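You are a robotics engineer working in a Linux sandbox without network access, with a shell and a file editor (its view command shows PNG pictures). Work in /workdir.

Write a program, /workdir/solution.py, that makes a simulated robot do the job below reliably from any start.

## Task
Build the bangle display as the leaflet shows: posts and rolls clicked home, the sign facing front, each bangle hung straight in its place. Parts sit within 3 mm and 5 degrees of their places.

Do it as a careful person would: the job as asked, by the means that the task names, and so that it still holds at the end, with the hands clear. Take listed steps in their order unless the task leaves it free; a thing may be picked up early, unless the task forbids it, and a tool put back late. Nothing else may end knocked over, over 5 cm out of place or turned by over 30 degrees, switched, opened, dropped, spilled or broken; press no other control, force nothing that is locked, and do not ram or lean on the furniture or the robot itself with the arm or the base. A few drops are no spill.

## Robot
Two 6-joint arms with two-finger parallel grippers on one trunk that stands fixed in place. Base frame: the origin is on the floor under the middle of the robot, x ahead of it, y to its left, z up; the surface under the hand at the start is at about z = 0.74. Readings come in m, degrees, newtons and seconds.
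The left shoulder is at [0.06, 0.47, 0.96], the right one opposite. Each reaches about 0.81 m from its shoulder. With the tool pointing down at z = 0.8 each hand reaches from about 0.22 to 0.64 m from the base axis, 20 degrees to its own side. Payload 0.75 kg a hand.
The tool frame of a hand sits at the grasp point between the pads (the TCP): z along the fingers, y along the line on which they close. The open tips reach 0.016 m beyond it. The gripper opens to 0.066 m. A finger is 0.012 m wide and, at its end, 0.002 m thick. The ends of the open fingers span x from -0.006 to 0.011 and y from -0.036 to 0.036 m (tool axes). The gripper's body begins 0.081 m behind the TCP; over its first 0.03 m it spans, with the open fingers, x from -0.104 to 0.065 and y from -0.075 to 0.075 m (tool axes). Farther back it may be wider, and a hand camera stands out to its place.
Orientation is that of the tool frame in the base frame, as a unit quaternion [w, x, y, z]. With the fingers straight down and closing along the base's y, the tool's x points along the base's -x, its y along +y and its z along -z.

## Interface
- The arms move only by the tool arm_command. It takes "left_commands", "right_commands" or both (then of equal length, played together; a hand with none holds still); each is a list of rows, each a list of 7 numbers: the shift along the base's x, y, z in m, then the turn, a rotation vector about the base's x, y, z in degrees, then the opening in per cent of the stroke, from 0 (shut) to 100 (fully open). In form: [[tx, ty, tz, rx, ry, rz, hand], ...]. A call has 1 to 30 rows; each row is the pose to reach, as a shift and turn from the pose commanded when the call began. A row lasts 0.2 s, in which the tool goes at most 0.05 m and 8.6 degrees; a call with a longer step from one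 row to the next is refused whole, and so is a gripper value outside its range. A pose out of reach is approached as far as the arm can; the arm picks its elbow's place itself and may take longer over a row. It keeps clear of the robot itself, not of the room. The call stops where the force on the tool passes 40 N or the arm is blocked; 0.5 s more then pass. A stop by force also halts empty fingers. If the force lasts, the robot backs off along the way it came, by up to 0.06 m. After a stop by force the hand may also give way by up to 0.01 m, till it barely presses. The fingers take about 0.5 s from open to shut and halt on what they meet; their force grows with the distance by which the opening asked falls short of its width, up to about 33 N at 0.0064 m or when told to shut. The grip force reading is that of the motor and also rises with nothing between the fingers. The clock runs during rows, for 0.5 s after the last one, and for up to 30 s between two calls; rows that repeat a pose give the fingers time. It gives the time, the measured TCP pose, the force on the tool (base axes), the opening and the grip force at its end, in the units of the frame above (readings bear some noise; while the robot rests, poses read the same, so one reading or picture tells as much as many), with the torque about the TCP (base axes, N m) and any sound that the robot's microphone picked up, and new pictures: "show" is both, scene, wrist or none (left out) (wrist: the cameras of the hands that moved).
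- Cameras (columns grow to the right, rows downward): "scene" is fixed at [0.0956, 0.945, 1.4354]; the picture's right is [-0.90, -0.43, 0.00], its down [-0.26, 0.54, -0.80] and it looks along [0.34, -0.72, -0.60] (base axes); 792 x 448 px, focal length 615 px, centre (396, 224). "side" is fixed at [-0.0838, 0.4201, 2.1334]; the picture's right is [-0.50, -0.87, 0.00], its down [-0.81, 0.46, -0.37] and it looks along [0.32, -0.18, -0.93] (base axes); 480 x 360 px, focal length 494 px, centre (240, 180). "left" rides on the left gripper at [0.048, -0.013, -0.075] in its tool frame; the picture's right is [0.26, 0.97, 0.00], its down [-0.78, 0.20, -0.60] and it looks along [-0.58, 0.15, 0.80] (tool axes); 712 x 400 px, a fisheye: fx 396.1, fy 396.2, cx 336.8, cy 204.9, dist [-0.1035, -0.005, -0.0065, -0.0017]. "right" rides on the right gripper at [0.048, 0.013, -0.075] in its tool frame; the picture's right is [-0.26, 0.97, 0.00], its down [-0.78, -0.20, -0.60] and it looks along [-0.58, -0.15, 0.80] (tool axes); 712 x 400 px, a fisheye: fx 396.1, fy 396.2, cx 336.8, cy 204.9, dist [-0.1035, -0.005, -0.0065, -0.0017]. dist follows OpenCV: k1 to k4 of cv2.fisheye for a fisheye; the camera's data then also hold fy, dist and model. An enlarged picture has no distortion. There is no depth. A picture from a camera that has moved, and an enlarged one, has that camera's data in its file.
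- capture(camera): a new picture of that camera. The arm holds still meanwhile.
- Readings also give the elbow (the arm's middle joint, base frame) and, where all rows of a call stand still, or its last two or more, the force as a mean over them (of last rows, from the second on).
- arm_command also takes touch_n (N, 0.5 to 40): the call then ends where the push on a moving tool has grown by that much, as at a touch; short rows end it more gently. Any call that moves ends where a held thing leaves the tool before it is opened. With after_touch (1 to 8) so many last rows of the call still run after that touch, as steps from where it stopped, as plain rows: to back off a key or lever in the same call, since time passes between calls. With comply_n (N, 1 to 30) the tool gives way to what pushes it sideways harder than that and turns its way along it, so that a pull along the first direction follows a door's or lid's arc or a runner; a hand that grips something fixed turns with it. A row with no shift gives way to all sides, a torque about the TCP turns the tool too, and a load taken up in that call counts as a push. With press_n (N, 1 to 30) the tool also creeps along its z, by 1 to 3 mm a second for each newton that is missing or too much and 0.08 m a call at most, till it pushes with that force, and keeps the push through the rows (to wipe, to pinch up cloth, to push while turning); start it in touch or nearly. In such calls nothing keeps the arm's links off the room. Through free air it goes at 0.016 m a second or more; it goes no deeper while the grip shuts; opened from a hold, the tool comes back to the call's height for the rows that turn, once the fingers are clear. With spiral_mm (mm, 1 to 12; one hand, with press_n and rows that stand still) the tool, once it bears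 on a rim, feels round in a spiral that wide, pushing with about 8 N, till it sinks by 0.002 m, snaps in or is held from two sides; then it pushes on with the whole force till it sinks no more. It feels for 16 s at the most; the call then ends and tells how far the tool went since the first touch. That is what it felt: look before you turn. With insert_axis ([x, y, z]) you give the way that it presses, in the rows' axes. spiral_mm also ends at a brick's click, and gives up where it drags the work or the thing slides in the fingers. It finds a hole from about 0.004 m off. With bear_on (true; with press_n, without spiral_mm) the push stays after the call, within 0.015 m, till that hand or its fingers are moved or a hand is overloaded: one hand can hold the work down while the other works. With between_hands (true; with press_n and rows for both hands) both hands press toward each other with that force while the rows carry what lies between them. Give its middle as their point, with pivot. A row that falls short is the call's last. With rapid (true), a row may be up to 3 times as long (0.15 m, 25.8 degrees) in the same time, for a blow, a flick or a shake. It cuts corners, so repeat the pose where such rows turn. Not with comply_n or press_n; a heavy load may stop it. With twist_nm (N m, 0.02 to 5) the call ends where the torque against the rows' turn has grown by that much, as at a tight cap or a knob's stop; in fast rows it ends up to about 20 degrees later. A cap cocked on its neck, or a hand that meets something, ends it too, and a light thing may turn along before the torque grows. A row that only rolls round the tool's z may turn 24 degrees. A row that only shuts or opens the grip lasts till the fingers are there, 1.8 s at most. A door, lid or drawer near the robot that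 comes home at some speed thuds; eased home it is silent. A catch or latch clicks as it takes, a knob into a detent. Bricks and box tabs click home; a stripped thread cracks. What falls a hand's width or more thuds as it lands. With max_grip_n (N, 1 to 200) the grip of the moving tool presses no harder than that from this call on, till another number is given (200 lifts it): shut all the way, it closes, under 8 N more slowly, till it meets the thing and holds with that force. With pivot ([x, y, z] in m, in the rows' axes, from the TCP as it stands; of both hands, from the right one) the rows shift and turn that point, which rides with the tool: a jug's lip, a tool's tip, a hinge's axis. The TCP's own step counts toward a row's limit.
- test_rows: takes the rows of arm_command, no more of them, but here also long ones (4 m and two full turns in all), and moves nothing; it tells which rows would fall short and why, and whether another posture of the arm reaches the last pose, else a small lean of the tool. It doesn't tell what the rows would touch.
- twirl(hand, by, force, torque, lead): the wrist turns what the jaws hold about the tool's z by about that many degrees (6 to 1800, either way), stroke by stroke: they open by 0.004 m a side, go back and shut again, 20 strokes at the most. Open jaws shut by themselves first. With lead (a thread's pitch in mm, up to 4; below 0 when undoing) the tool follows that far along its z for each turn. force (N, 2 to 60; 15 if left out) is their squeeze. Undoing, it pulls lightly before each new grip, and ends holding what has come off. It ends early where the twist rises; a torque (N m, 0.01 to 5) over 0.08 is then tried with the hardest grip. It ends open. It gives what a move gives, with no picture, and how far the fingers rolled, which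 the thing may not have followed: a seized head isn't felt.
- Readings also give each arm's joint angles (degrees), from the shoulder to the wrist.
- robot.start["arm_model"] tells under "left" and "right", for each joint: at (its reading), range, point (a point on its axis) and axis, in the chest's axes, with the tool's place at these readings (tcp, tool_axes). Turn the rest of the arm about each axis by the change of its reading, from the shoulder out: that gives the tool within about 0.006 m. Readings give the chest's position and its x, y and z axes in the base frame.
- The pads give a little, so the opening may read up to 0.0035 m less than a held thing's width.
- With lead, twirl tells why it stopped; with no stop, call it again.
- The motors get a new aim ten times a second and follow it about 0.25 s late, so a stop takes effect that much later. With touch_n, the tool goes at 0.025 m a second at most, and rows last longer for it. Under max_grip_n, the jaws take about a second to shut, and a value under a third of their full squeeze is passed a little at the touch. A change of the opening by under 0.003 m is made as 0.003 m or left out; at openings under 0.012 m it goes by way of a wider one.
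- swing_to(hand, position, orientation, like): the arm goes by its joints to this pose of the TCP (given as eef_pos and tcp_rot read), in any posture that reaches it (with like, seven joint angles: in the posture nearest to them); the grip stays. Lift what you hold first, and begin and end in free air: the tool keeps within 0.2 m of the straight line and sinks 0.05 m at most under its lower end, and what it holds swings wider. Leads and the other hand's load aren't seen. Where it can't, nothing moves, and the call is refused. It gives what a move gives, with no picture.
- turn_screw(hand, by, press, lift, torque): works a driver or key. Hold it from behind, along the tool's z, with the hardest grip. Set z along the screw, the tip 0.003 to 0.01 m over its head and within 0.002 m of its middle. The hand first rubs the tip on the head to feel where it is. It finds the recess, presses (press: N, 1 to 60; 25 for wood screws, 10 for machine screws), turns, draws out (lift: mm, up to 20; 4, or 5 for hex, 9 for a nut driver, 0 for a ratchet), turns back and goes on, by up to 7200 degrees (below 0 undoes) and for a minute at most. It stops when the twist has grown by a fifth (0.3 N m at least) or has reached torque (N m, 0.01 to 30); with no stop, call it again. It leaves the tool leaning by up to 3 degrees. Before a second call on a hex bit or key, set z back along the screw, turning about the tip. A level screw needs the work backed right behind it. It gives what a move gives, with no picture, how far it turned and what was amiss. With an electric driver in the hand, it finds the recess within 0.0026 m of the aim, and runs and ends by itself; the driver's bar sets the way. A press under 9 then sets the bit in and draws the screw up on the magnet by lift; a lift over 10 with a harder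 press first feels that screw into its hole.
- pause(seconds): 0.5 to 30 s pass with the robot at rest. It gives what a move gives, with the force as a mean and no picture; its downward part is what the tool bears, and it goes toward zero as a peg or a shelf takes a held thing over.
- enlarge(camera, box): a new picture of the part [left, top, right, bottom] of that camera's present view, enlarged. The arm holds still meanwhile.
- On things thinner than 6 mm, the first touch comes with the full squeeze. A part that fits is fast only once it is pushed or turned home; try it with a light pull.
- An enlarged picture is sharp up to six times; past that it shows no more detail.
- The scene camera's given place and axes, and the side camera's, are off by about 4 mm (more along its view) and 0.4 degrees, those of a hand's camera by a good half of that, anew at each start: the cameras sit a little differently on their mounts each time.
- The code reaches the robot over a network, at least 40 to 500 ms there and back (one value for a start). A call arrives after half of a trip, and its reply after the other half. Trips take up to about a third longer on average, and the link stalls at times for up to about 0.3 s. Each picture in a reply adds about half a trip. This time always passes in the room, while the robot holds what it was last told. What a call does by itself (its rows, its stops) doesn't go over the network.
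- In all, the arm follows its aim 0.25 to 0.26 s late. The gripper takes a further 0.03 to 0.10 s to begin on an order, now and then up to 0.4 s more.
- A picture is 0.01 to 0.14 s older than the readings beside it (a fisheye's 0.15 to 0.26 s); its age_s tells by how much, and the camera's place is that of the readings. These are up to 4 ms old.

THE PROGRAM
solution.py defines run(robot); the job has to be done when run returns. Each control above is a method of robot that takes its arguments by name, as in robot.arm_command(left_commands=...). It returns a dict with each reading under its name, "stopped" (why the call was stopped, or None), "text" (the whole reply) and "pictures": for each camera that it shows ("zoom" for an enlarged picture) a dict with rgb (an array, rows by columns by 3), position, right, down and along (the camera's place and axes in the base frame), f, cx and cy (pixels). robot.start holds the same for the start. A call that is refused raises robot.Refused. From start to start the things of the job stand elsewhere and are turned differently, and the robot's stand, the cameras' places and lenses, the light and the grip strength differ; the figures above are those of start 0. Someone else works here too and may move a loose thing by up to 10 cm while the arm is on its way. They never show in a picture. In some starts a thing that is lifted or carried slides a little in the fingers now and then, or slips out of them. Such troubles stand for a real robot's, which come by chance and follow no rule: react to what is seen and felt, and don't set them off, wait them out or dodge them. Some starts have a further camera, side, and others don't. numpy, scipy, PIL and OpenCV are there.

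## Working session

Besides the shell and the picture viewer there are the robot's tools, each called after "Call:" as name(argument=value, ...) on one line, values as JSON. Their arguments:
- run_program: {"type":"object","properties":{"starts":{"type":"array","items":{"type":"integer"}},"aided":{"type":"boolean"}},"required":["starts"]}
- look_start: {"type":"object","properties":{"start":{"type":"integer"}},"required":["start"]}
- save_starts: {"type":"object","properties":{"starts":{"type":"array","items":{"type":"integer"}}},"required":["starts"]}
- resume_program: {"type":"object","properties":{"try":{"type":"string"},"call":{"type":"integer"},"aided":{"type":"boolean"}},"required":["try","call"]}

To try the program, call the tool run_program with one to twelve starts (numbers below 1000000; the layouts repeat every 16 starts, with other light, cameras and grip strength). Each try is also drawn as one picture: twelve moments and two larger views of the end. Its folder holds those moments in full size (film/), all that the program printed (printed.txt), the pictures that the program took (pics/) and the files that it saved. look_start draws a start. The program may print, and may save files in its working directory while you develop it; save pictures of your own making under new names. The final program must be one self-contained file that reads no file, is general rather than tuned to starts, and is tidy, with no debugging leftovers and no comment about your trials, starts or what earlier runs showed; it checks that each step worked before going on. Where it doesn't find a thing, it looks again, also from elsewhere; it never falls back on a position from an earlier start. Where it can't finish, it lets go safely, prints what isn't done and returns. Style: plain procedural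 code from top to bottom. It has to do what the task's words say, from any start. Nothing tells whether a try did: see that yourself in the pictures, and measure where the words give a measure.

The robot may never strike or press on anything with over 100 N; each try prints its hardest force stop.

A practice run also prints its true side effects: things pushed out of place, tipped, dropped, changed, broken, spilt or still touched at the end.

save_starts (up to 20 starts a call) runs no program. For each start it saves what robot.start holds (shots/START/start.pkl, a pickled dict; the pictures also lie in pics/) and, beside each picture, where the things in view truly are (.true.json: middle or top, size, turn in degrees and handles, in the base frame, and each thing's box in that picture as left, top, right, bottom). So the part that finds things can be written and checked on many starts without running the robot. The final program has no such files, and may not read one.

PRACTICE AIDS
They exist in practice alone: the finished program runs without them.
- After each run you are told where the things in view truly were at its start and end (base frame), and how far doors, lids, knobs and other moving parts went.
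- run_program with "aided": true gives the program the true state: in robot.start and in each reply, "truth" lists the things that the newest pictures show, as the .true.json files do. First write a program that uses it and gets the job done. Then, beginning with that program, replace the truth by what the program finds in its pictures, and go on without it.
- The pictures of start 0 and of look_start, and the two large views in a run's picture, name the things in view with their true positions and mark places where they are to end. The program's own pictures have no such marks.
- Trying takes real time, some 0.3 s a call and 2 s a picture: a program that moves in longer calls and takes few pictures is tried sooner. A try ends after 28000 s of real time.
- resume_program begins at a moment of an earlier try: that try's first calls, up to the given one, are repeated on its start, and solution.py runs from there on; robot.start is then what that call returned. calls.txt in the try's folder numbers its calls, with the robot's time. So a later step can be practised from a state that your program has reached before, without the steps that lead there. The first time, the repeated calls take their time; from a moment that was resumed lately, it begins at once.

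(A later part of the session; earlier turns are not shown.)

```bash
cd /workdir && cat src/d_vision.py
```

```text
# ---------------------------------------------------------------- fitting shapes to pictures

# Ranges of greenness, warmth and lightness (logarithms), each taken against the table's.
COLOURS = {
    "marble": ((-0.25, -0.065), (-0.22, 0.33), (-0.75, 2)),
    "cream": ((-0.25, -0.055), (-0.08, 0.40), (-0.70, 2)),
    "black": ((-0.28, -0.055), (-0.30, 0.30), (-5, -0.40)),
    "sheen": ((-0.28, -0.045), (-0.30, 0.33), (-5, 0.15)),
    "wood": ((-0.18, 0.10), (0.33, 1.05), (-2, 2)),
    "pale": ((-0.22, 0.10), (0.18, 1.05), (-2, 2)),
    "stone": ((-0.25, -0.028), (-0.22, 0.40), (-1.0, 2)),
    "purple": ((-2, -0.30), (-0.60, -0.03), (-3, 2)),
    "pink": ((-2, -0.30), (0.0, 1.20), (-3, 2)),
    "orange": ((-0.45, 0.55), (0.90, 5), (-3, 2)),
    "green": ((0.17, 3), (-0.10, 1.70), (-3, 2)),
    "blue": ((-0.20, 0.35), (-3, -0.26), (-3, 2)),
    "table": ((-0.05, 0.10), (-0.28, 0.28), (-3, 2)),
}
PATTERNED = ("purple", "pink", "orange", "green", "blue")
AT_EDGES = {"black": "sheen", "wood": "pale", "marble": "stone", "cream": "stone"}    # glare and the table's cast show there


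def prepare(picture, table_colour=None):
    """Adds the colour layers; returns the table's colour, against which they are taken."""
    rgb = picture["rgb"].astype(np.float32)
    r, g, b = np.moveaxis(np.log(cv2.GaussianBlur(rgb, (0, 0), 0.6) + 6), 2, 0)
    tone = np.dstack([g - (r + b) / 2, r - b, (r + g + b) / 3])
    table = (tone[..., 0] > 0.09) & (tone[..., 0] < 0.35) & (abs(tone[..., 1]) < 0.45) & (tone[..., 2] > 4)
    if table.mean() > 0.04 or table_colour is None:
        table_colour = np.median(tone[table], axis=0) if table.any() else np.array([0.13, 0, 5])
    picture["tone"] = tone - table_colour.astype(np.float32)
    picture["lab"] = cv2.cvtColor(rgb / 255, cv2.COLOR_RGB2Lab)
    picture["layers"] = {}
    return table_colour


def layer(picture, colour, far=0.4):
    """How much each pixel looks like that colour, from 0 to 1; letters and odd strands seen that far off are filled in."""
    gap = int(0.003 * picture["f"] / far) if colour in PATTERNED else 0
    if (colour, gap) not in picture["layers"]:
        like = 1
        for k, ((low, high), soft) in enumerate(zip(COLOURS[colour], (0.025, 0.08, 0.2))):
            value = picture["tone"][..., k]
            like = like * ramp(value, low - soft, low + soft) * ramp(-value, -high - soft, -high + soft)
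        if gap:
            like = cv2.morphologyEx(like, cv2.MORPH_CLOSE, cv2.getStructuringElement(cv2.MORPH_ELLIPSE, (2 * gap + 1,) * 2))
        picture["layers"][colour, gap] = like.astype(np.float32)
    return picture["layers"][colour, gap]


def project(picture, points):
    x, y, z = np.moveaxis(carry(inverse(picture["T"]), points), -1, 0)
    if "dist" in picture:
        off = np.maximum(np.hypot(x, y), 1e-9)
        angle = np.arctan2(off, z)
        bent = np.minimum(angle, 1.2) ** 2
        scale = angle * np.polyval(np.r_[picture["dist"][::-1], 1], bent) / off
    else:
        scale = 1 / np.maximum(z, 1e-3)
    return np.stack([picture["cx"] - 0.5 + picture["f"] * scale * x,
                     picture["cy"] - 0.5 + picture.get("fy", picture["f"]) * scale * y], -1)


def sample(image, pixels, outside=0):
    pixels = pixels.astype(np.float32).reshape((-1, pixels.shape[-2], 2) if pixels.ndim > 2 else (-1, 1, 2))
    return cv2.remap(image, pixels[..., 0], pixels[..., 1], cv2.INTER_LINEAR, borderValue=outside)


def screened(shape, eye, points, margin):
    """Which of the points lie behind the shape, grown by the margin, as seen from the eye (or each from its own)."""
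    if shape["kind"] == "hole":
        return np.zeros(len(points), bool)
    rays = points - eye
    if shape["kind"] == "ring":
        ahead = shape["middle"][:, None] - eye
        along = (ahead * rays).sum(2) / (rays ** 2).sum(1)
        miss = np.linalg.norm(along[..., None] * rays - ahead, axis=2)
        return ((miss < TUBE + margin) & (along > 0) & (along < 1 - 2 * TUBE / np.linalg.norm(rays, axis=1))).any(0)
    normals, offsets = shape["planes"][:, :3], shape["planes"][:, 3]
    slope = rays @ normals.T
    meet = (margin - eye @ normals.T - offsets) / np.where(abs(slope) < 1e-12, 1e-12, slope)
    return np.where(slope < 0, meet, 0).max(1).clip(0) < np.where(slope >= 0, meet, 1).min(1).clip(max=1)


def in_sight(eye, points, things, margin):
    seen, eye = np.ones(len(points), bool), np.broadcast_to(eye, points.shape)
    for shapes, T in things:
        eyes, local = carry(inverse(T), eye), carry(inverse(T), points)
        for shape in shapes:
            if shape["kind"] != "hole":
                rays, ahead = local - eyes, shape["centre"] - eyes
                along = ((ahead * rays).sum(1) / (rays ** 2).sum(1)).clip(0, 1)
                near = seen & (np.linalg.norm(along[:, None] * rays - ahead, axis=1) < np.linalg.norm(shape["half"]) + 0.01)
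                if near.any():
                    seen[near] = ~screened(shape, eyes[near], local[near], margin)
    return seen


def unhidden(picture, things, grow):
    """1 for the pixels that none of the things covers."""
    covered = np.zeros(picture["rgb"].shape[:2], np.uint8)
    for shapes, T in things:
        for shape in shapes:
            if shape["kind"] == "ring":
                thick = 2 * TUBE * picture["f"] / np.linalg.norm(T[:3, 3] - picture["T"][:3, 3])
                pixels = project(picture, carry(T, shape["middle"])).clip(-3000, 3000).astype(np.int32)
                cv2.polylines(covered, [pixels], True, 1, int(thick) + 1)
            elif shape["kind"] == "solid":
                points = carry(T, np.linspace(shape["a"], shape["b"], 8).reshape(-1, 3))
                points = points[unit(points - picture["T"][:3, 3]) @ picture["T"][:3, 2] > 0.2]
                if len(points):
                    cv2.fillConvexPoly(covered, cv2.convexHull(project(picture, points).astype(np.int32)), 1)
    return 1 - cv2.dilate(covered, np.ones((2 * int(grow * picture["f"]) + 1,) * 2)).astype(np.float32)


def outline(shape, eye, step):
    """Points on the shape's visible edges, the way each runs, the way out, and which are folds."""
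    if shape["kind"] == "ring":
        middle = shape["middle"]
        way = unit(np.roll(middle, -1, 0) - np.roll(middle, 1, 0))
        out = unit(np.cross(way, middle - eye))
        keep = np.tile(abs((way * unit(middle - eye)).sum(1)) < 0.97, 2)
        points, out = np.r_[middle + TUBE * out, middle - TUBE * out], np.r_[out, -out]
        keep &= ~screened(shape, eye, 2 * (points + 0.005 * out) - eye, 0)
        return points[keep], np.r_[way, way][keep], out[keep], np.zeros(keep.sum(), bool)
    if shape["kind"] == "hole":
        keep = np.full(4, (eye[2] - shape["a"][0, 2]) * shape["facing"] > 0.15 * np.linalg.norm(eye - shape["a"][0]))
        out, fold = np.cross(Z, shape["b"] - shape["a"]), ~keep
        step = step / 2
    else:
        one, other = (shape[k][:, :3] @ eye + shape[k][:, 3] > 0 for k in ("one", "other"))
        fold = one & other & ((shape["one"][:, :3] * shape["other"][:, :3]).sum(1) < 0.3)
        keep, out = fold | (one ^ other), shape["one"][:, :3] + shape["other"][:, :3]
    a, b = shape["a"][keep], shape["b"][keep]
    marks = np.r_[0, np.cumsum(np.linalg.norm(b - a, axis=1))]
    at = np.arange(step / 2, marks[-1], step)
    k = np.searchsorted(marks, at) - 1
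    way = unit(b - a)[k]
    return a[k] + way * (at - marks[k])[:, None], way, out[keep][k], fold[keep][k]


def edge_profiles(picture, group, others, reach):
    """For points on the group's edges: how much the picture looks like that edge, across it.

    group and others are lists of (shapes, pose); the others only screen the group.
    """
    eye = picture["T"][:3, 3]
    across = np.arange(-reach - 3, reach + 3.01, 0.5)
    found = []
    for shapes, T in group:
        far = round(np.linalg.norm(eye - T[:3, 3]) * 25 + 0.5) / 25
        step = max(far * 3.5 / picture["f"], 0.0012)
        for shape in shapes:
            points, way, out, fold = outline(shape, carry(inverse(T), eye), step)
            points, way, out = carry(T, points), way @ T[:3, :3].T, out @ T[:3, :3].T
            if not len(points):
                continue
            keep = sample(picture["free"], project(picture, points)).ravel() > 0.99
            keep[keep] = in_sight(eye, points[keep], group, -0.0002) & in_sight(eye, points[keep], others, 0.0015)
            if not keep.any():
                continue
            points, way, out, fold = points[keep], way[keep], out[keep], fold[keep]
            pixel = project(picture, points)
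            along = unit(project(picture, points + 1e-4 * way) - pixel)
            normal = along[:, ::-1] * [1, -1]
            normal *= np.sign(((project(picture, points + 1e-4 * out) - pixel) * normal).sum(1))[:, None]
            coarse = max(1, 0.0005 * picture["f"] / far) if shape["kind"] == "ring" else 1
            line = pixel[:, None] + coarse * across[:, None] * normal[:, None]
            colour = shape.get("colour", "table")
            own = layer(picture, AT_EDGES.get(colour, colour), far)
            image = 50 * cv2.GaussianBlur(own, (0, 0), 0.7 * coarse) if shape["kind"] == "ring" else picture["lab"]
            shade = np.atleast_3d(sum(sample(image, line + k * coarse * along[:, None]) for k in (-1.3, 0, 1.3)) / 3)
            change = (shade[:, 8:-4] + shade[:, 7:-5] - shade[:, 5:-7] - shade[:, 4:-8]) / 2
            strength = np.linalg.norm(change * [1, 1.3, 1.3][:change.shape[2]], axis=2)
            if shape["kind"] == "hole":
                trust = (change[..., 0] < 0) * 1.0
            else:
                like = sample(own, line)
                inside = np.maximum(like[:, :-12], like[:, 2:-10])
                beyond = np.minimum(like[:, 12:], like[:, 10:-2])
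                trust = np.where(fold[:, None], 0.5 * np.minimum(inside, beyond),
                                 (0.1 + 0.9 * inside) * (1 - 0.6 * beyond))
            trust = trust * (sample(picture["free"], line)[:, 6:-6] > 0.5)
            found.append((points, pixel, normal / coarse, strength, trust * strength / (strength + 5), fold))
    return [np.concatenate(column) for column in zip(*found)]


def edge_slopes(picture, points, pixel, normal, pivot):
    """How far each edge point goes across its edge, in pixels, for each part of a twist."""
    pull = np.stack([((project(picture, points + 1e-5 * e) - pixel) * normal).sum(1) / 1e-5 for e in np.eye(3)], 1)
    return np.hstack([pull, np.cross(points - pivot, pull)])


def best_twist(scores, slopes, middle, doubt, reach):
    """The twist that lays most points on edges, by a random search that narrows down."""
    rows, width = np.arange(len(scores))[:, None], scores.shape[1]
    root, weigh = np.linalg.cholesky(doubt), np.linalg.inv(doubt)
    tries = middle + RANDOM.normal(size=(1200, 6)) @ root.T * 1.2
    tries[0] = 0
    for blur in (reach / 4, reach / 6, reach / 9, reach / 14, reach / 20):
        wide = cv2.dilate(scores.astype(np.float32), np.ones((1, 2 * int(blur) + 1)))
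        wide = np.pad(cv2.GaussianBlur(wide, (8 * int(blur + 1) + 1, 1), 1 + blur), ((0, 0), (1, 1)))
        place = (2 * slopes @ tries.T + width / 2 + 1).astype(int).clip(0, width + 1)
        merit = wide[rows, place].mean(0) - 0.002 * (((tries - middle) @ weigh) * (tries - middle)).sum(1)
        best = tries[np.argsort(-merit)[:30]]
        scatter = np.linalg.inv(weigh * 3 + slopes.T @ slopes / len(slopes) / (0.5 * blur + 0.3) ** 2)
        tries = np.r_[best, np.repeat(best, 20, 0) + RANDOM.normal(size=(600, 6)) @ np.linalg.cholesky(scatter).T]
    return best[0]


def fit(pictures, group, others, doubt, pivot):
    """Moves the group as a whole onto its edges in the pictures.

    doubt is the covariance of its twist about the pivot. Returns the motion, the share of the
    outline that was found, and the doubt that is left.
    """
    motion, reach, left, share = pose(), max(40, round(0.065 * pictures[0]["f"])), doubt, 0.0
    weigh = np.linalg.inv(doubt)
    for stage in range(5):
        placed = [(shapes, motion @ T) for shapes, T in group]
        centre = carry(motion, pivot)
        parts = []
        for picture in pictures:
            found = edge_profiles(picture, placed, others + picture["screens"], reach)
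            if found:
                parts.append([edge_slopes(picture, *found[:3], centre), *found[3:]])
        if sum(len(part[0]) for part in parts) < 10:
            return pose(), 0.0, doubt
        slopes, strength, scores, fold = (np.concatenate(column) for column in zip(*parts))
        back = -twist_between(pose(), motion, pivot)
        if stage < 2:
            search = doubt if stage == 0 else doubt / 6
            width = float(np.clip(2.5 * np.sqrt(((slopes @ search) * slopes).sum(1).mean()), 5, reach))
            few = slice(None, None, len(slopes) // 350 + 1)
            twist = best_twist(scores[few], slopes[few], back if stage == 0 else back / 3, search, width)
            reach = round(reach / 3) if stage == 0 else 4
        else:
            across = np.arange(-reach, reach + 0.01, 0.5)[1:-1]
            peak = (strength[:, 1:-1] >= strength[:, :-2]) & (strength[:, 1:-1] > strength[:, 2:])
            rows = np.arange(len(slopes))
            k = (peak * scores[:, 1:-1] * np.exp(-0.5 * (across / 2) ** 2)).argmax(1)
            a, b, c = (strength[rows, k + i] for i in range(3))
            gap = across[k] + 0.25 * np.clip((a - c) / np.minimum(a - 2 * b + c, -1e-6), -1, 1)
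            trust = scores[rows, k + 1] * peak[rows, k]
            twist = np.zeros(6)
            for _ in range(5):
                miss = gap - slopes @ twist
                weight = trust / (1 + (miss / 1.2) ** 2) ** 2
                known = slopes.T @ (slopes * weight[:, None]) * 0.5
                left = np.linalg.inv(known + weigh)
                twist = left @ (slopes.T @ (weight * gap) * 0.5 + weigh @ back)
            share = np.average((abs(miss) < 1.5) & (trust > 0.2), weights=np.where(fold, 0.3, 1))
        motion = twisted(motion, twist, centre)
    return motion, share, left
```

```bash
cd /workdir && cat src/e_plan.py
```

```text
# ---------------------------------------------------------------- ways through the room

TRAVEL = np.array([0.6, 0.6, 0.45, 0.2, 0.25, 0.15])    # metres moved for each radian of each joint
PARK = {hand: np.array([-12 * side, -22, 108, 0, 75, 0]) * DEG for hand, side in SIDE.items()}


def hand_things(T, opening):
    return [(BODY, T)] + [(FINGERS[side], T @ shift(0, side * opening / 2, 0)) for side in (-1, 1)]


def arm_things(hand, q=None):
    arm = ARM[hand]
    points, lines, _ = chain(hand, arm["q"] if q is None else q)
    links = [(LINK, pose(axes(lines[1], points[k + 1] - points[k]), points[k])) for k in (1, 2)]
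    return hand_things(tool(hand, q), arm["width"]) + links


def room(*left_out):
    """All that stands about, but for the arms and the things named."""
    things = [(STAND, pose())] + [(SHAPES[name], T) for name, T in PLACES.items() if name not in left_out]
    return things + ([(CLUTTER, pose(p=PLACES["plinth"][:3, 3]))] if "plinth" in PLACES else [])


def hand_beads(T, opening):
    """Middles and radii of the beads that fill a hand at each pose, opened that wide."""
    beads = np.r_[FINGER_BEADS, BODY_BEADS]
    sides = np.r_[np.sign(FINGER_BEADS[:, 1]), np.zeros(len(BODY_BEADS))]
    return carry(T, beads[:, :3] + np.reshape(opening, (-1, 1, 1)) / 2 * sides[:, None] * Y), beads[:, 3]


def arm_clearance(hand, q, opening, things, load=None):
    """How far the arm, with a load (name, grasp), stays off the things and off the table at each posture."""
    T = tool(hand, q)
    centres, radii = hand_beads(T, opening)
    if load:
        beads = BEADS[load[0]]
        centres, radii = np.concatenate([centres, carry(T @ inverse(load[1]), beads[:, :3])], 1), np.r_[radii, beads[:, 3]]
    points = chain(hand, q)[0]
    fore = points[:, 2:3] + np.linspace(0, 0.85, 6)[:, None] * (points[:, 3:4] - points[:, 2:3])
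    return (np.minimum(clearance(centres, radii, things), clearance(fore, np.full(6, 0.045), things)),
            (centres[..., 2] - radii).min(1) - TABLE)


def strain(q):
    """How unfit each posture is for fine work: near a joint's end, stretched out or with a straight wrist."""
    room_left = np.minimum(q - LOW, HIGH - q) / DEG
    cost = ((np.interp(room_left, (0, 6, 14), (8, 1, 0))).sum(-1) + np.interp(q[..., 2] / DEG, (28, 42, 58), (12, 1, 0))
            + np.interp(abs(q[..., 4]) / DEG, (8, 28), (4, 0)) + np.interp(abs(q[..., 3]) / DEG, (60, 170), (0, 1.5))
            + 0.3 * abs(q[..., 5]) / np.pi)
    return np.nan_to_num(cost, nan=np.inf)


def lane_postures(hand, lanes):
    """For each lane of tool poses: the strain of its better posture, and the postures along it."""
    cost, q = np.full(len(lanes), np.inf), np.zeros(lanes.shape[:2] + (6,))
    near = np.flatnonzero(np.isfinite(postures(hand, lanes[:, 0])[..., 0]).any(1))
    both = postures(hand, lanes[near])
    costs = np.where(np.ptp(both, axis=1).max(-1) < 45 * DEG, strain(both).max(1), np.inf)
    cost[near], q[near] = costs.min(1), both[np.arange(len(near)), :, costs.argmin(1)]
    return cost, q


def between_postures(a, b, step):
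    return np.linspace(a, b, int(np.linalg.norm((b - a) * TRAVEL) / step) + 2)


def way_to(hand, goal, opening):
    """Postures, joined by straight moves of the joints, that lead to the goal without touching anything."""
    arm = ARM[hand]
    things = room(arm["held"]) + arm_things(OTHER[hand])
    load = (arm["held"], arm["grasp"]) if arm["held"] else None

    def margin(q):
        return np.minimum(*arm_clearance(hand, q, opening, things, load))

    ends = np.array([arm["q"], goal])
    tight = margin(ends)

    def free(a, b):
        q = between_postures(a, b, 0.012)
        away = np.linalg.norm((q[:, None] - ends) * TRAVEL, axis=2)
        return (margin(q) >= (tight - 0.002 + 0.12 * away).min(1).clip(max=0.022)).all()

    if free(*ends):
        return list(ends)
    trees = [[[end]] for end in ends]
    for count in range(1500):
        grown, other = trees[count % 2], trees[1 - count % 2]
        wish = ends[0] + RANDOM.uniform(-0.1, 1.1) * (ends[1] - ends[0]) + RANDOM.normal(size=6) * 0.45 - np.eye(6)[1] * 0.35
        branch = min(grown, key=lambda path: np.linalg.norm((path[-1] - wish) * TRAVEL))
        step = wish.clip(LOW, HIGH) - branch[-1]
        tip = branch[-1] + step * min(1, RANDOM.uniform(0.03, 0.25) / np.linalg.norm(step * TRAVEL))
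        if not free(branch[-1], tip):
            continue
        grown.append(branch + [tip])
        facing = min(other, key=lambda path: np.linalg.norm((path[-1] - tip) * TRAVEL))
        if free(tip, facing[-1]):
            path = (grown[-1] + facing[::-1])[::1 - 2 * (count % 2)]
            short = path[:1]
            while len(path) > 1:
                k = next((k for k in range(len(path) - 1, 1, -1) if free(path[0], path[k])), 1)
                path = path[k:]
                short.append(path[0])
            return short
    raise Setback(f"no free way for the {hand} arm")


def go(robot, hand, goal, opening=None):
    """Takes the arm to a posture through free air; the fingers change only once it is there."""
    arm = ARM[hand]
    arm["trim"] = np.zeros(6)
    for _ in range(3):
        corners = way_to(hand, goal, arm["width"])
        path = corners[:1]
        for a, b in zip(corners, corners[1:]):
            steps = between_postures(a, b, 0.03)
            path += [(steps[0] + steps[1]) / 2, *steps[1:-1], (steps[-2] + steps[-1]) / 2, b]
        play(robot, hand, led(hand, path))
        if arm["adrift"] or abs(arm["q"] - goal).max() > 6 * DEG:
            swing(robot, hand, goal)
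        if abs(arm["q"] - goal).max() < 10 * DEG:
            if opening is not None and abs(opening - arm["opening"]) > 0.003:
                grip(robot, hand, opening)
            return
    raise Setback(f"the {hand} arm does not get there")


def park(robot, hand):
    if abs(ARM[hand]["q"] - PARK[hand]).max() > 8 * DEG or ARM[hand]["opening"] < OPEN:
        go(robot, hand, PARK[hand], OPEN)


# ---------------------------------------------------------------- grasps

STANDOFF, LIFT, PASSING = 0.045, 0.04, 5.0


def kind_of(name):
    return name.split()[-1]


def bites(name):
    """Where fingers may close on a part (mm): middle, closing line, way in, width, how far the tips go past, cost."""
    around = about(1, np.arange(24) * 15 * DEG)
    if kind_of(name) == "bangle":
        return [((-34, 0, 0), R @ X, R @ Y, 9.6, past, cost + (0.8 if 0.1 < abs(R[0, 0]) < 0.99 else 0))
                for R in about(2, np.array([-60, -30, -15, 0, 15, 30, 60, 90]) * DEG) for past, cost in ((4, 0.3), (8, 0))]
    if kind_of(name) == "roll":
        return [((0, y, 25), R @ X, R @ Z, 26, past, cost + y / 14)
                for R in around for y in (0, 12, 26, 42, 58) for past, cost in ((8, 0), (4, 1.5))]
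    if kind_of(name) == "post":
        a, b, length = SHAPES[name][0]["half"] * 2 / MM
        return [((0, 0, z), line, way, width, depth / 2 - 1 + more, cost + abs(z - 0.6 * length) / 40 - more / 20)
                for line, way, width, depth, cost in ((Y, X, b, a, 0.3), (X, Y, a, b, 0.5))
                for z in np.linspace(22, length - 12, 7) for more in (0, 6)]
    return ([((0, y, 30), X, -Z, 12, 7, abs(y) / 20) for y in (-20, 0, 20)] + [((0, 0, 10), X, Z, 12, 7, 2)]
            + [((0, 28 * s, 28), X, -s * Y, 12, 7, 2) for s in (-1, 1)]
            + [((0, y, 20), Z, s * X, 40, 5, 2) for s in (-1, 1) for y in (-24, 0, 24)])


def grasps_of(name):
    """Tool poses in the part's frame, with the width that each closes on and its cost."""
    found = []
    for middle, line, way, width, past, cost in bites(name):
        for lean in np.array([-56, -42, -28, -14, 0, 14, 28, 42, 56]) * DEG:
            pad = np.array([4, 0, 15.5 - (past - 6 * abs(np.sin(lean))) / np.cos(lean)])
            for R in (axes(s * line, turn(line * lean) @ way) for s in (1, -1)):
                found.append((pose(R, (middle - R @ pad) * MM), width * MM, cost + 1.6 * lean ** 2))
    grasps, widths, costs = map(np.array, zip(*found))
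    fine = clearance(*hand_beads(grasps, widths + 0.008), [(SHAPES[name], pose())]) > 0.0022
    return grasps[fine], widths[fine], costs[fine]


def likenesses(name):
    """The turns that leave a part as it was."""
    halves = pose(about(2, np.array([0] if name == "sign" else [0, np.pi])))
    if kind_of(name) != "bangle":
        return halves
    return (halves[:, None] @ pose(about(1, np.arange(24) * 15 * DEG))).reshape(-1, 4, 4)


def seat(name):
    carrier, place = STEPS[name]
    if kind_of(name) == "bangle":
        return pose(PLACES["plinth"][:3, :3], carry(PLACES[carrier], (0, place[1], 0.025)) + (HANG - 0.025) * Z)
    return PLACES[carrier] @ shift(*place)


def leaning(side, x, y, z, back, over):
    """The sign against its seat: its lowest corner shifted by so many mm, the rest leant back and over it."""
    corner = np.array([0.006, 0.04 * side, 0])
    return twisted(pose(), np.r_[np.array([x, y * side, z]) * MM, -side * over * DEG, back * DEG, 0], corner)


def lead_in(name):
    """Poses against a part's seat, through which it is brought there."""
    if kind_of(name) == "bangle":
        return [shift(0, y * np.sign(STEPS[name][1][1]), 0.011) for y in (0.058, 0.028, 0)] + [pose()]
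    if name == "sign":
        return [shift(0, 0, 0.05)] + [leaning(side, -2.5, -4, z, 6, 7) for side in (-1, 1) for z in (28, 12)] + [pose()]
    return [shift(0, 0, z) for z in (0.05, 0.033, 0.017, 0)]


def way_out(name):
    """Offsets along which a part is taken from where it is: off the roll that it is threaded on, else straight up."""
    for rail in ("black roll", "cream roll"):
        if kind_of(name) == "bangle" and rail in BUILT:
            x, y, z = carry(inverse(PLACES[rail]), PLACES[name][:3, 3]) - 0.025 * Z
            if np.hypot(x, z) < RING - ROLL and abs(y) < 0.09:
                way = [(-x, np.sign(y) * far, -0.004 - z) for far in np.linspace(0, 0.108 - abs(y), 3)]
                return list(way @ PLACES[rail][:3, :3].T)
    return [LIFT * Z]


def backed(T, by):
    return T @ shift(0, 0, -by)


def rate(hand, name, T, grasps, widths, placing):
    """The cost of taking a part at T, or of placing it there, with each grasp; its best likeness and postures."""
    turns = likenesses(name)
    at = (T @ turns[:, None] @ grasps).reshape(-1, 4, 4)
    widths = np.tile(widths, len(turns))
    if placing:
        lane = [(T @ step @ inverse(T) @ at, widths) for step in lead_in(name)]
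        lane += [(backed(at, by), widths + 0.014) for by in (0, 0.02, STANDOFF)]
    else:
        lane = [(backed(at, STANDOFF), 0 * widths + OPEN)] + [(moved(at, offset), widths) for offset in way_out(name)]
        lane += [(backed(at, by), np.minimum(widths + 0.022, OPEN)) for by in (0.02, 0)]
    cost, q = lane_postures(hand, np.stack([poses for poses, _ in lane], 1))
    tightest, things = np.full(len(at), 0.03), room(name)
    for k in range(len(lane))[::-1]:
        live = np.flatnonzero(np.isfinite(cost))
        gap, height = arm_clearance(hand, q[live, k], lane[k][1][live], things)
        tightest[live] = np.minimum(tightest[live], gap)
        cost[live[(gap < 0.002) | (height < -0.0005)]] = np.inf
    cost = (cost + 4 * ramp(-tightest, -0.010, -0.002)).reshape(len(turns), -1)
    best = cost.argmin(0)
    return cost.min(0), turns[best], q.reshape(len(turns), len(grasps), -1, 6)[best, np.arange(len(grasps))]


def second_grasps(name, first, width, grasps, widths, costs, count):
    """The cheapest grasps (cost, tool pose, width) that the other hand can add to the first one."""
    turns = likenesses(name)[::2 if kind_of(name) == "bangle" else 1]
    order = np.argsort(costs)[:count]
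    order = order[np.isfinite(costs[order])]
    seconds = (turns[:, None] @ grasps[order]).reshape(-1, 4, 4)
    widths, costs = np.tile(widths[order], len(turns)), np.tile(costs[order], len(turns))
    gaps = np.full(len(seconds), 0.03)
    for ours, theirs, opening in ((0, 0, widths + 0.022), (0, STANDOFF, OPEN + 0 * widths), (0.025, 0, widths)):
        live = np.flatnonzero((gaps > 0.005) & (seconds[:, :3, 2] @ first[:3, 2] < 0.35))
        gaps[np.setdiff1d(np.arange(len(gaps)), live)] = 0
        gaps[live] = np.minimum(gaps[live], clearance(*hand_beads(backed(seconds[live], theirs), opening[live]),
                                                      hand_things(backed(first, ours), width + 0.016)))
    costs = np.where(gaps > 0.005, costs + 3 * ramp(-gaps, -0.016, -0.005), np.inf)
    return [(costs[k], seconds[k], widths[k]) for k in np.argsort(costs) if np.isfinite(costs[k])]


def meeting(name, giver, first, second):
    """Cost and postures (giver's, taker's at its standoff) to pass a part, over the table before the plinth."""
    taker = OTHER[giver]
    middle = np.array([np.clip(PLACES["plinth"][0, 3] - 0.14, 0.33, 0.44), 0, 0.98])
    turns = random_turns(1500)
    parts = pose(turns, middle + RANDOM.uniform(-1, 1, (1500, 3)) * [0.03, 0.1, 0.07] - turns @ first[:3, 3])
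    cost, ours = lane_postures(giver, np.stack([parts @ first, parts @ backed(first, STANDOFF)], 1))
    more, theirs = lane_postures(taker, np.stack([parts @ backed(second, STANDOFF), parts @ second], 1))
    cost += more
    for k in np.argsort(cost)[:25]:
        if np.isfinite(cost[k]):
            links = arm_things(giver, ours[k, 0])[-2:]
            gaps = (arm_clearance(giver, ours[k], OPEN, room(name), (name, first))
                    + arm_clearance(taker, theirs[k], OPEN, room(name) + links))
            if np.min(gaps) > 0.022:
                return cost[k], ours[k, 0], theirs[k, 0]
    return np.inf, None, None


def placing_costs(name):
    grasps, widths, costs = grasps_of(name)
    return grasps, widths, costs, {hand: costs + rate(hand, name, seat(name), grasps, widths, True)[0] for hand in SIDE}


def choose_pick(name):
    """The hand, grasp, width and standoff posture for taking a part, with an eye to how it will go on; or nothing."""
    grasps, widths, costs, onward = placing_costs(name)
    choices = []
    for hand in SIDE:
        taking, turns, q = rate(hand, name, PLACES[name], grasps, widths, False)
        taking += 0.7 * STATE["misses"] * np.sin(np.nan_to_num(q[:, 0]) @ RANDOM.normal(size=6) + RANDOM.uniform(0, 7)) ** 2
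        total = taking + np.minimum(onward[hand], costs + 4 * PASSING)
        for k in np.argsort(taking + 0.4 * costs)[:60]:
            least = taking[k] + 0.4 * costs[k] + PASSING
            if least + onward[OTHER[hand]].min() < total.min():
                seconds = second_grasps(name, grasps[k], widths[k], grasps, widths, onward[OTHER[hand]], 60)
                total[k] = min([total[k]] + [least + cost for cost, _, _ in seconds[:1]])
        k = total.argmin()
        choices.append((total[k], hand, turns[k] @ grasps[k], widths[k], q[k, 0]))
    cost, *choice = min(choices, key=score)
    return choice if np.isfinite(cost) else None


def choose_pass(name, giver):
    """The other hand's grasp and width, and both postures, for passing a part on; nothing where that does not help."""
    grasps, widths, _, onward = placing_costs(name)
    first, width, choices = ARM[giver]["grasp"], ARM[giver]["width"], []
    for cost, second, second_width in second_grasps(name, first, width, grasps, widths, onward[OTHER[giver]], 400)[:40]:
        if choices and cost > min(choices, key=score)[0] - 0.5:
            break
        more, ours, theirs = meeting(name, giver, first, second)
        choices.append((cost + more, second, second_width, ours, theirs))
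    cost, *choice = min(choices, key=score, default=(np.inf,))
    return choice if cost < 4 * PASSING else None


def choose_rest(name, hand):
    """The part's pose and the posture above it for laying it down where it is well taken anew."""
    arm, count = ARM[hand], 4000
    flat_turns = np.concatenate([rest @ likenesses(name) for rest, _ in rests(name)])[:, :3, :3]
    turns = np.r_[about(2, RANDOM.uniform(0, 2 * np.pi, count)) @ RANDOM.choice(flat_turns, count), random_turns(count)]
    parts = pose(turns, RANDOM.uniform((0.3, -0.36, 0), (0.56, 0.36, 0), (2 * count, 3)) - turns @ middle_of(name))
    beads, (fingers, radii) = carry(parts, BEADS[name][:, :3]), hand_beads(parts @ arm["grasp"], arm["width"] + 0.016)
    lowest = (beads[..., 2] - BEADS[name][:, 3]).min(1)
    rise = TABLE + 0.002 - np.minimum(lowest, (fingers[..., 2] - radii).min(1))
    parts = moved(parts, rise[:, None] * Z)
    T = parts @ arm["grasp"]
    cost, q = lane_postures(hand, np.stack([moved(T, LIFT * Z), T, backed(T, STANDOFF)], 1))
    cost += 600 * (np.r_[lowest[:count], beads[count:, :, 2].max(1) + 0.01] + rise - TABLE)
    grasps, widths, costs, onward = placing_costs(name)
    choices = []
    for k in np.argsort(cost + RANDOM.uniform(0, 4, len(cost)))[:min(600, np.isfinite(cost).sum())]:
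        if arm_clearance(hand, q[k], OPEN, room(name), (name, arm["grasp"]))[0].min() > 0.024:
            anew = [rate(each, name, parts[k], grasps, widths, False)[0] + np.minimum(onward[each], costs + 2 * PASSING)
                    for each in SIDE]
            choices.append((cost[k] + min(np.min(anew), 4 * PASSING), parts[k], q[k, 0]))
            if min(choices, key=score)[0] < 5 + len(choices) / 8:
                break
    if not choices:
        raise Setback(f"no room to lay the {name} down")
    return min(choices, key=score)[1:]


def choose_touch(name, spots, costs, stroke):
    """How the shut fingertips bear on one of the spots and then go along a stroke, rising up on the way.

    Returns the cost, the hand, the pose of the tips at both ends, the tool's pose against the tips and the posture above.
    """
    choices, count = [(np.inf,)], 6000
    for hand in SIDE:
        k, lean = RANDOM.integers(len(spots), size=count), RANDOM.uniform(-68, 68, count) * DEG
        x, y, _ = (spots[k] - SHOULDER[hand]).T
        heading = np.arctan2(y, x) + np.pi * (RANDOM.integers(2, size=count) + RANDOM.uniform(-0.8, 0.8, count) ** 3)
        start = pose(about(2, heading) @ about(1, np.pi + lean), spots[k])
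        end = pose(about(2, heading) @ about(1, np.pi + lean * (1 - 3 * np.linalg.norm(stroke))), spots[k] + stroke)
        grasps = pose(p=np.c_[np.where(lean < 0, -0.0076, 0), 0 * lean, 0 * lean - 0.0152])
        beyond = moved(start, 0.004 * (unit(spots[k] - SHOULDER[hand]) - Z))
        lane = [beyond, backed(moved(start, 0.008 * Z), STANDOFF), end, moved(end, 0.035 * Z)]
        cost, q = lane_postures(hand, np.stack([T @ grasps for T in lane], 1))
        cost += costs[k] + 2 * lean ** 2
        for best in np.argsort(cost)[:min(200, np.isfinite(cost).sum())]:
            gap, height = arm_clearance(hand, q[best], np.array([0, OPEN, 0, OPEN]), room(name))
            if gap.min() > 0.006 and height.min() > 0.001:
                choices.append((cost[best], hand, start[best], end[best], grasps[best], q[best, 1]))
                break
    return min(choices, key=score)


def choose_drag(name):
    """The stroke, and the touch on its top, that slide a part over the table to where it can be taken."""
    grasps, widths, costs = grasps_of(name)
    beads, radii = carry(PLACES[name], BEADS[name][:, :3]), BEADS[name][:, 3]
    tops = beads + radii[:, None] * Z
    tops, choices = tops[tops[:, 2] > tops[:, 2].max() - 0.003], [(np.inf,)]
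    for way in about(2, (np.arange(12) + RANDOM.uniform()) * 30 * DEG) @ X:
        T = moved(PLACES[name], 0.07 * way)
        if clearance(beads + np.linspace(0.02, 0.08, 5)[:, None, None] * way, radii, room(name)).min() > 0.002:
            after = min(min(np.min(costs + rate(hand, name, T, grasps, widths, False)[0]), 20)
                        + 100 * abs(np.linalg.norm(T[:3, 3] - SHOULDER[hand]) - 0.55) for hand in SIDE)
            aside = abs((tops - beads.mean(0)) @ np.cross(Z, way))
            choices.append(choose_touch(name, tops - 0.003 * way, after + 40 * aside, 0.07 * way))
    return min(choices, key=score)
```

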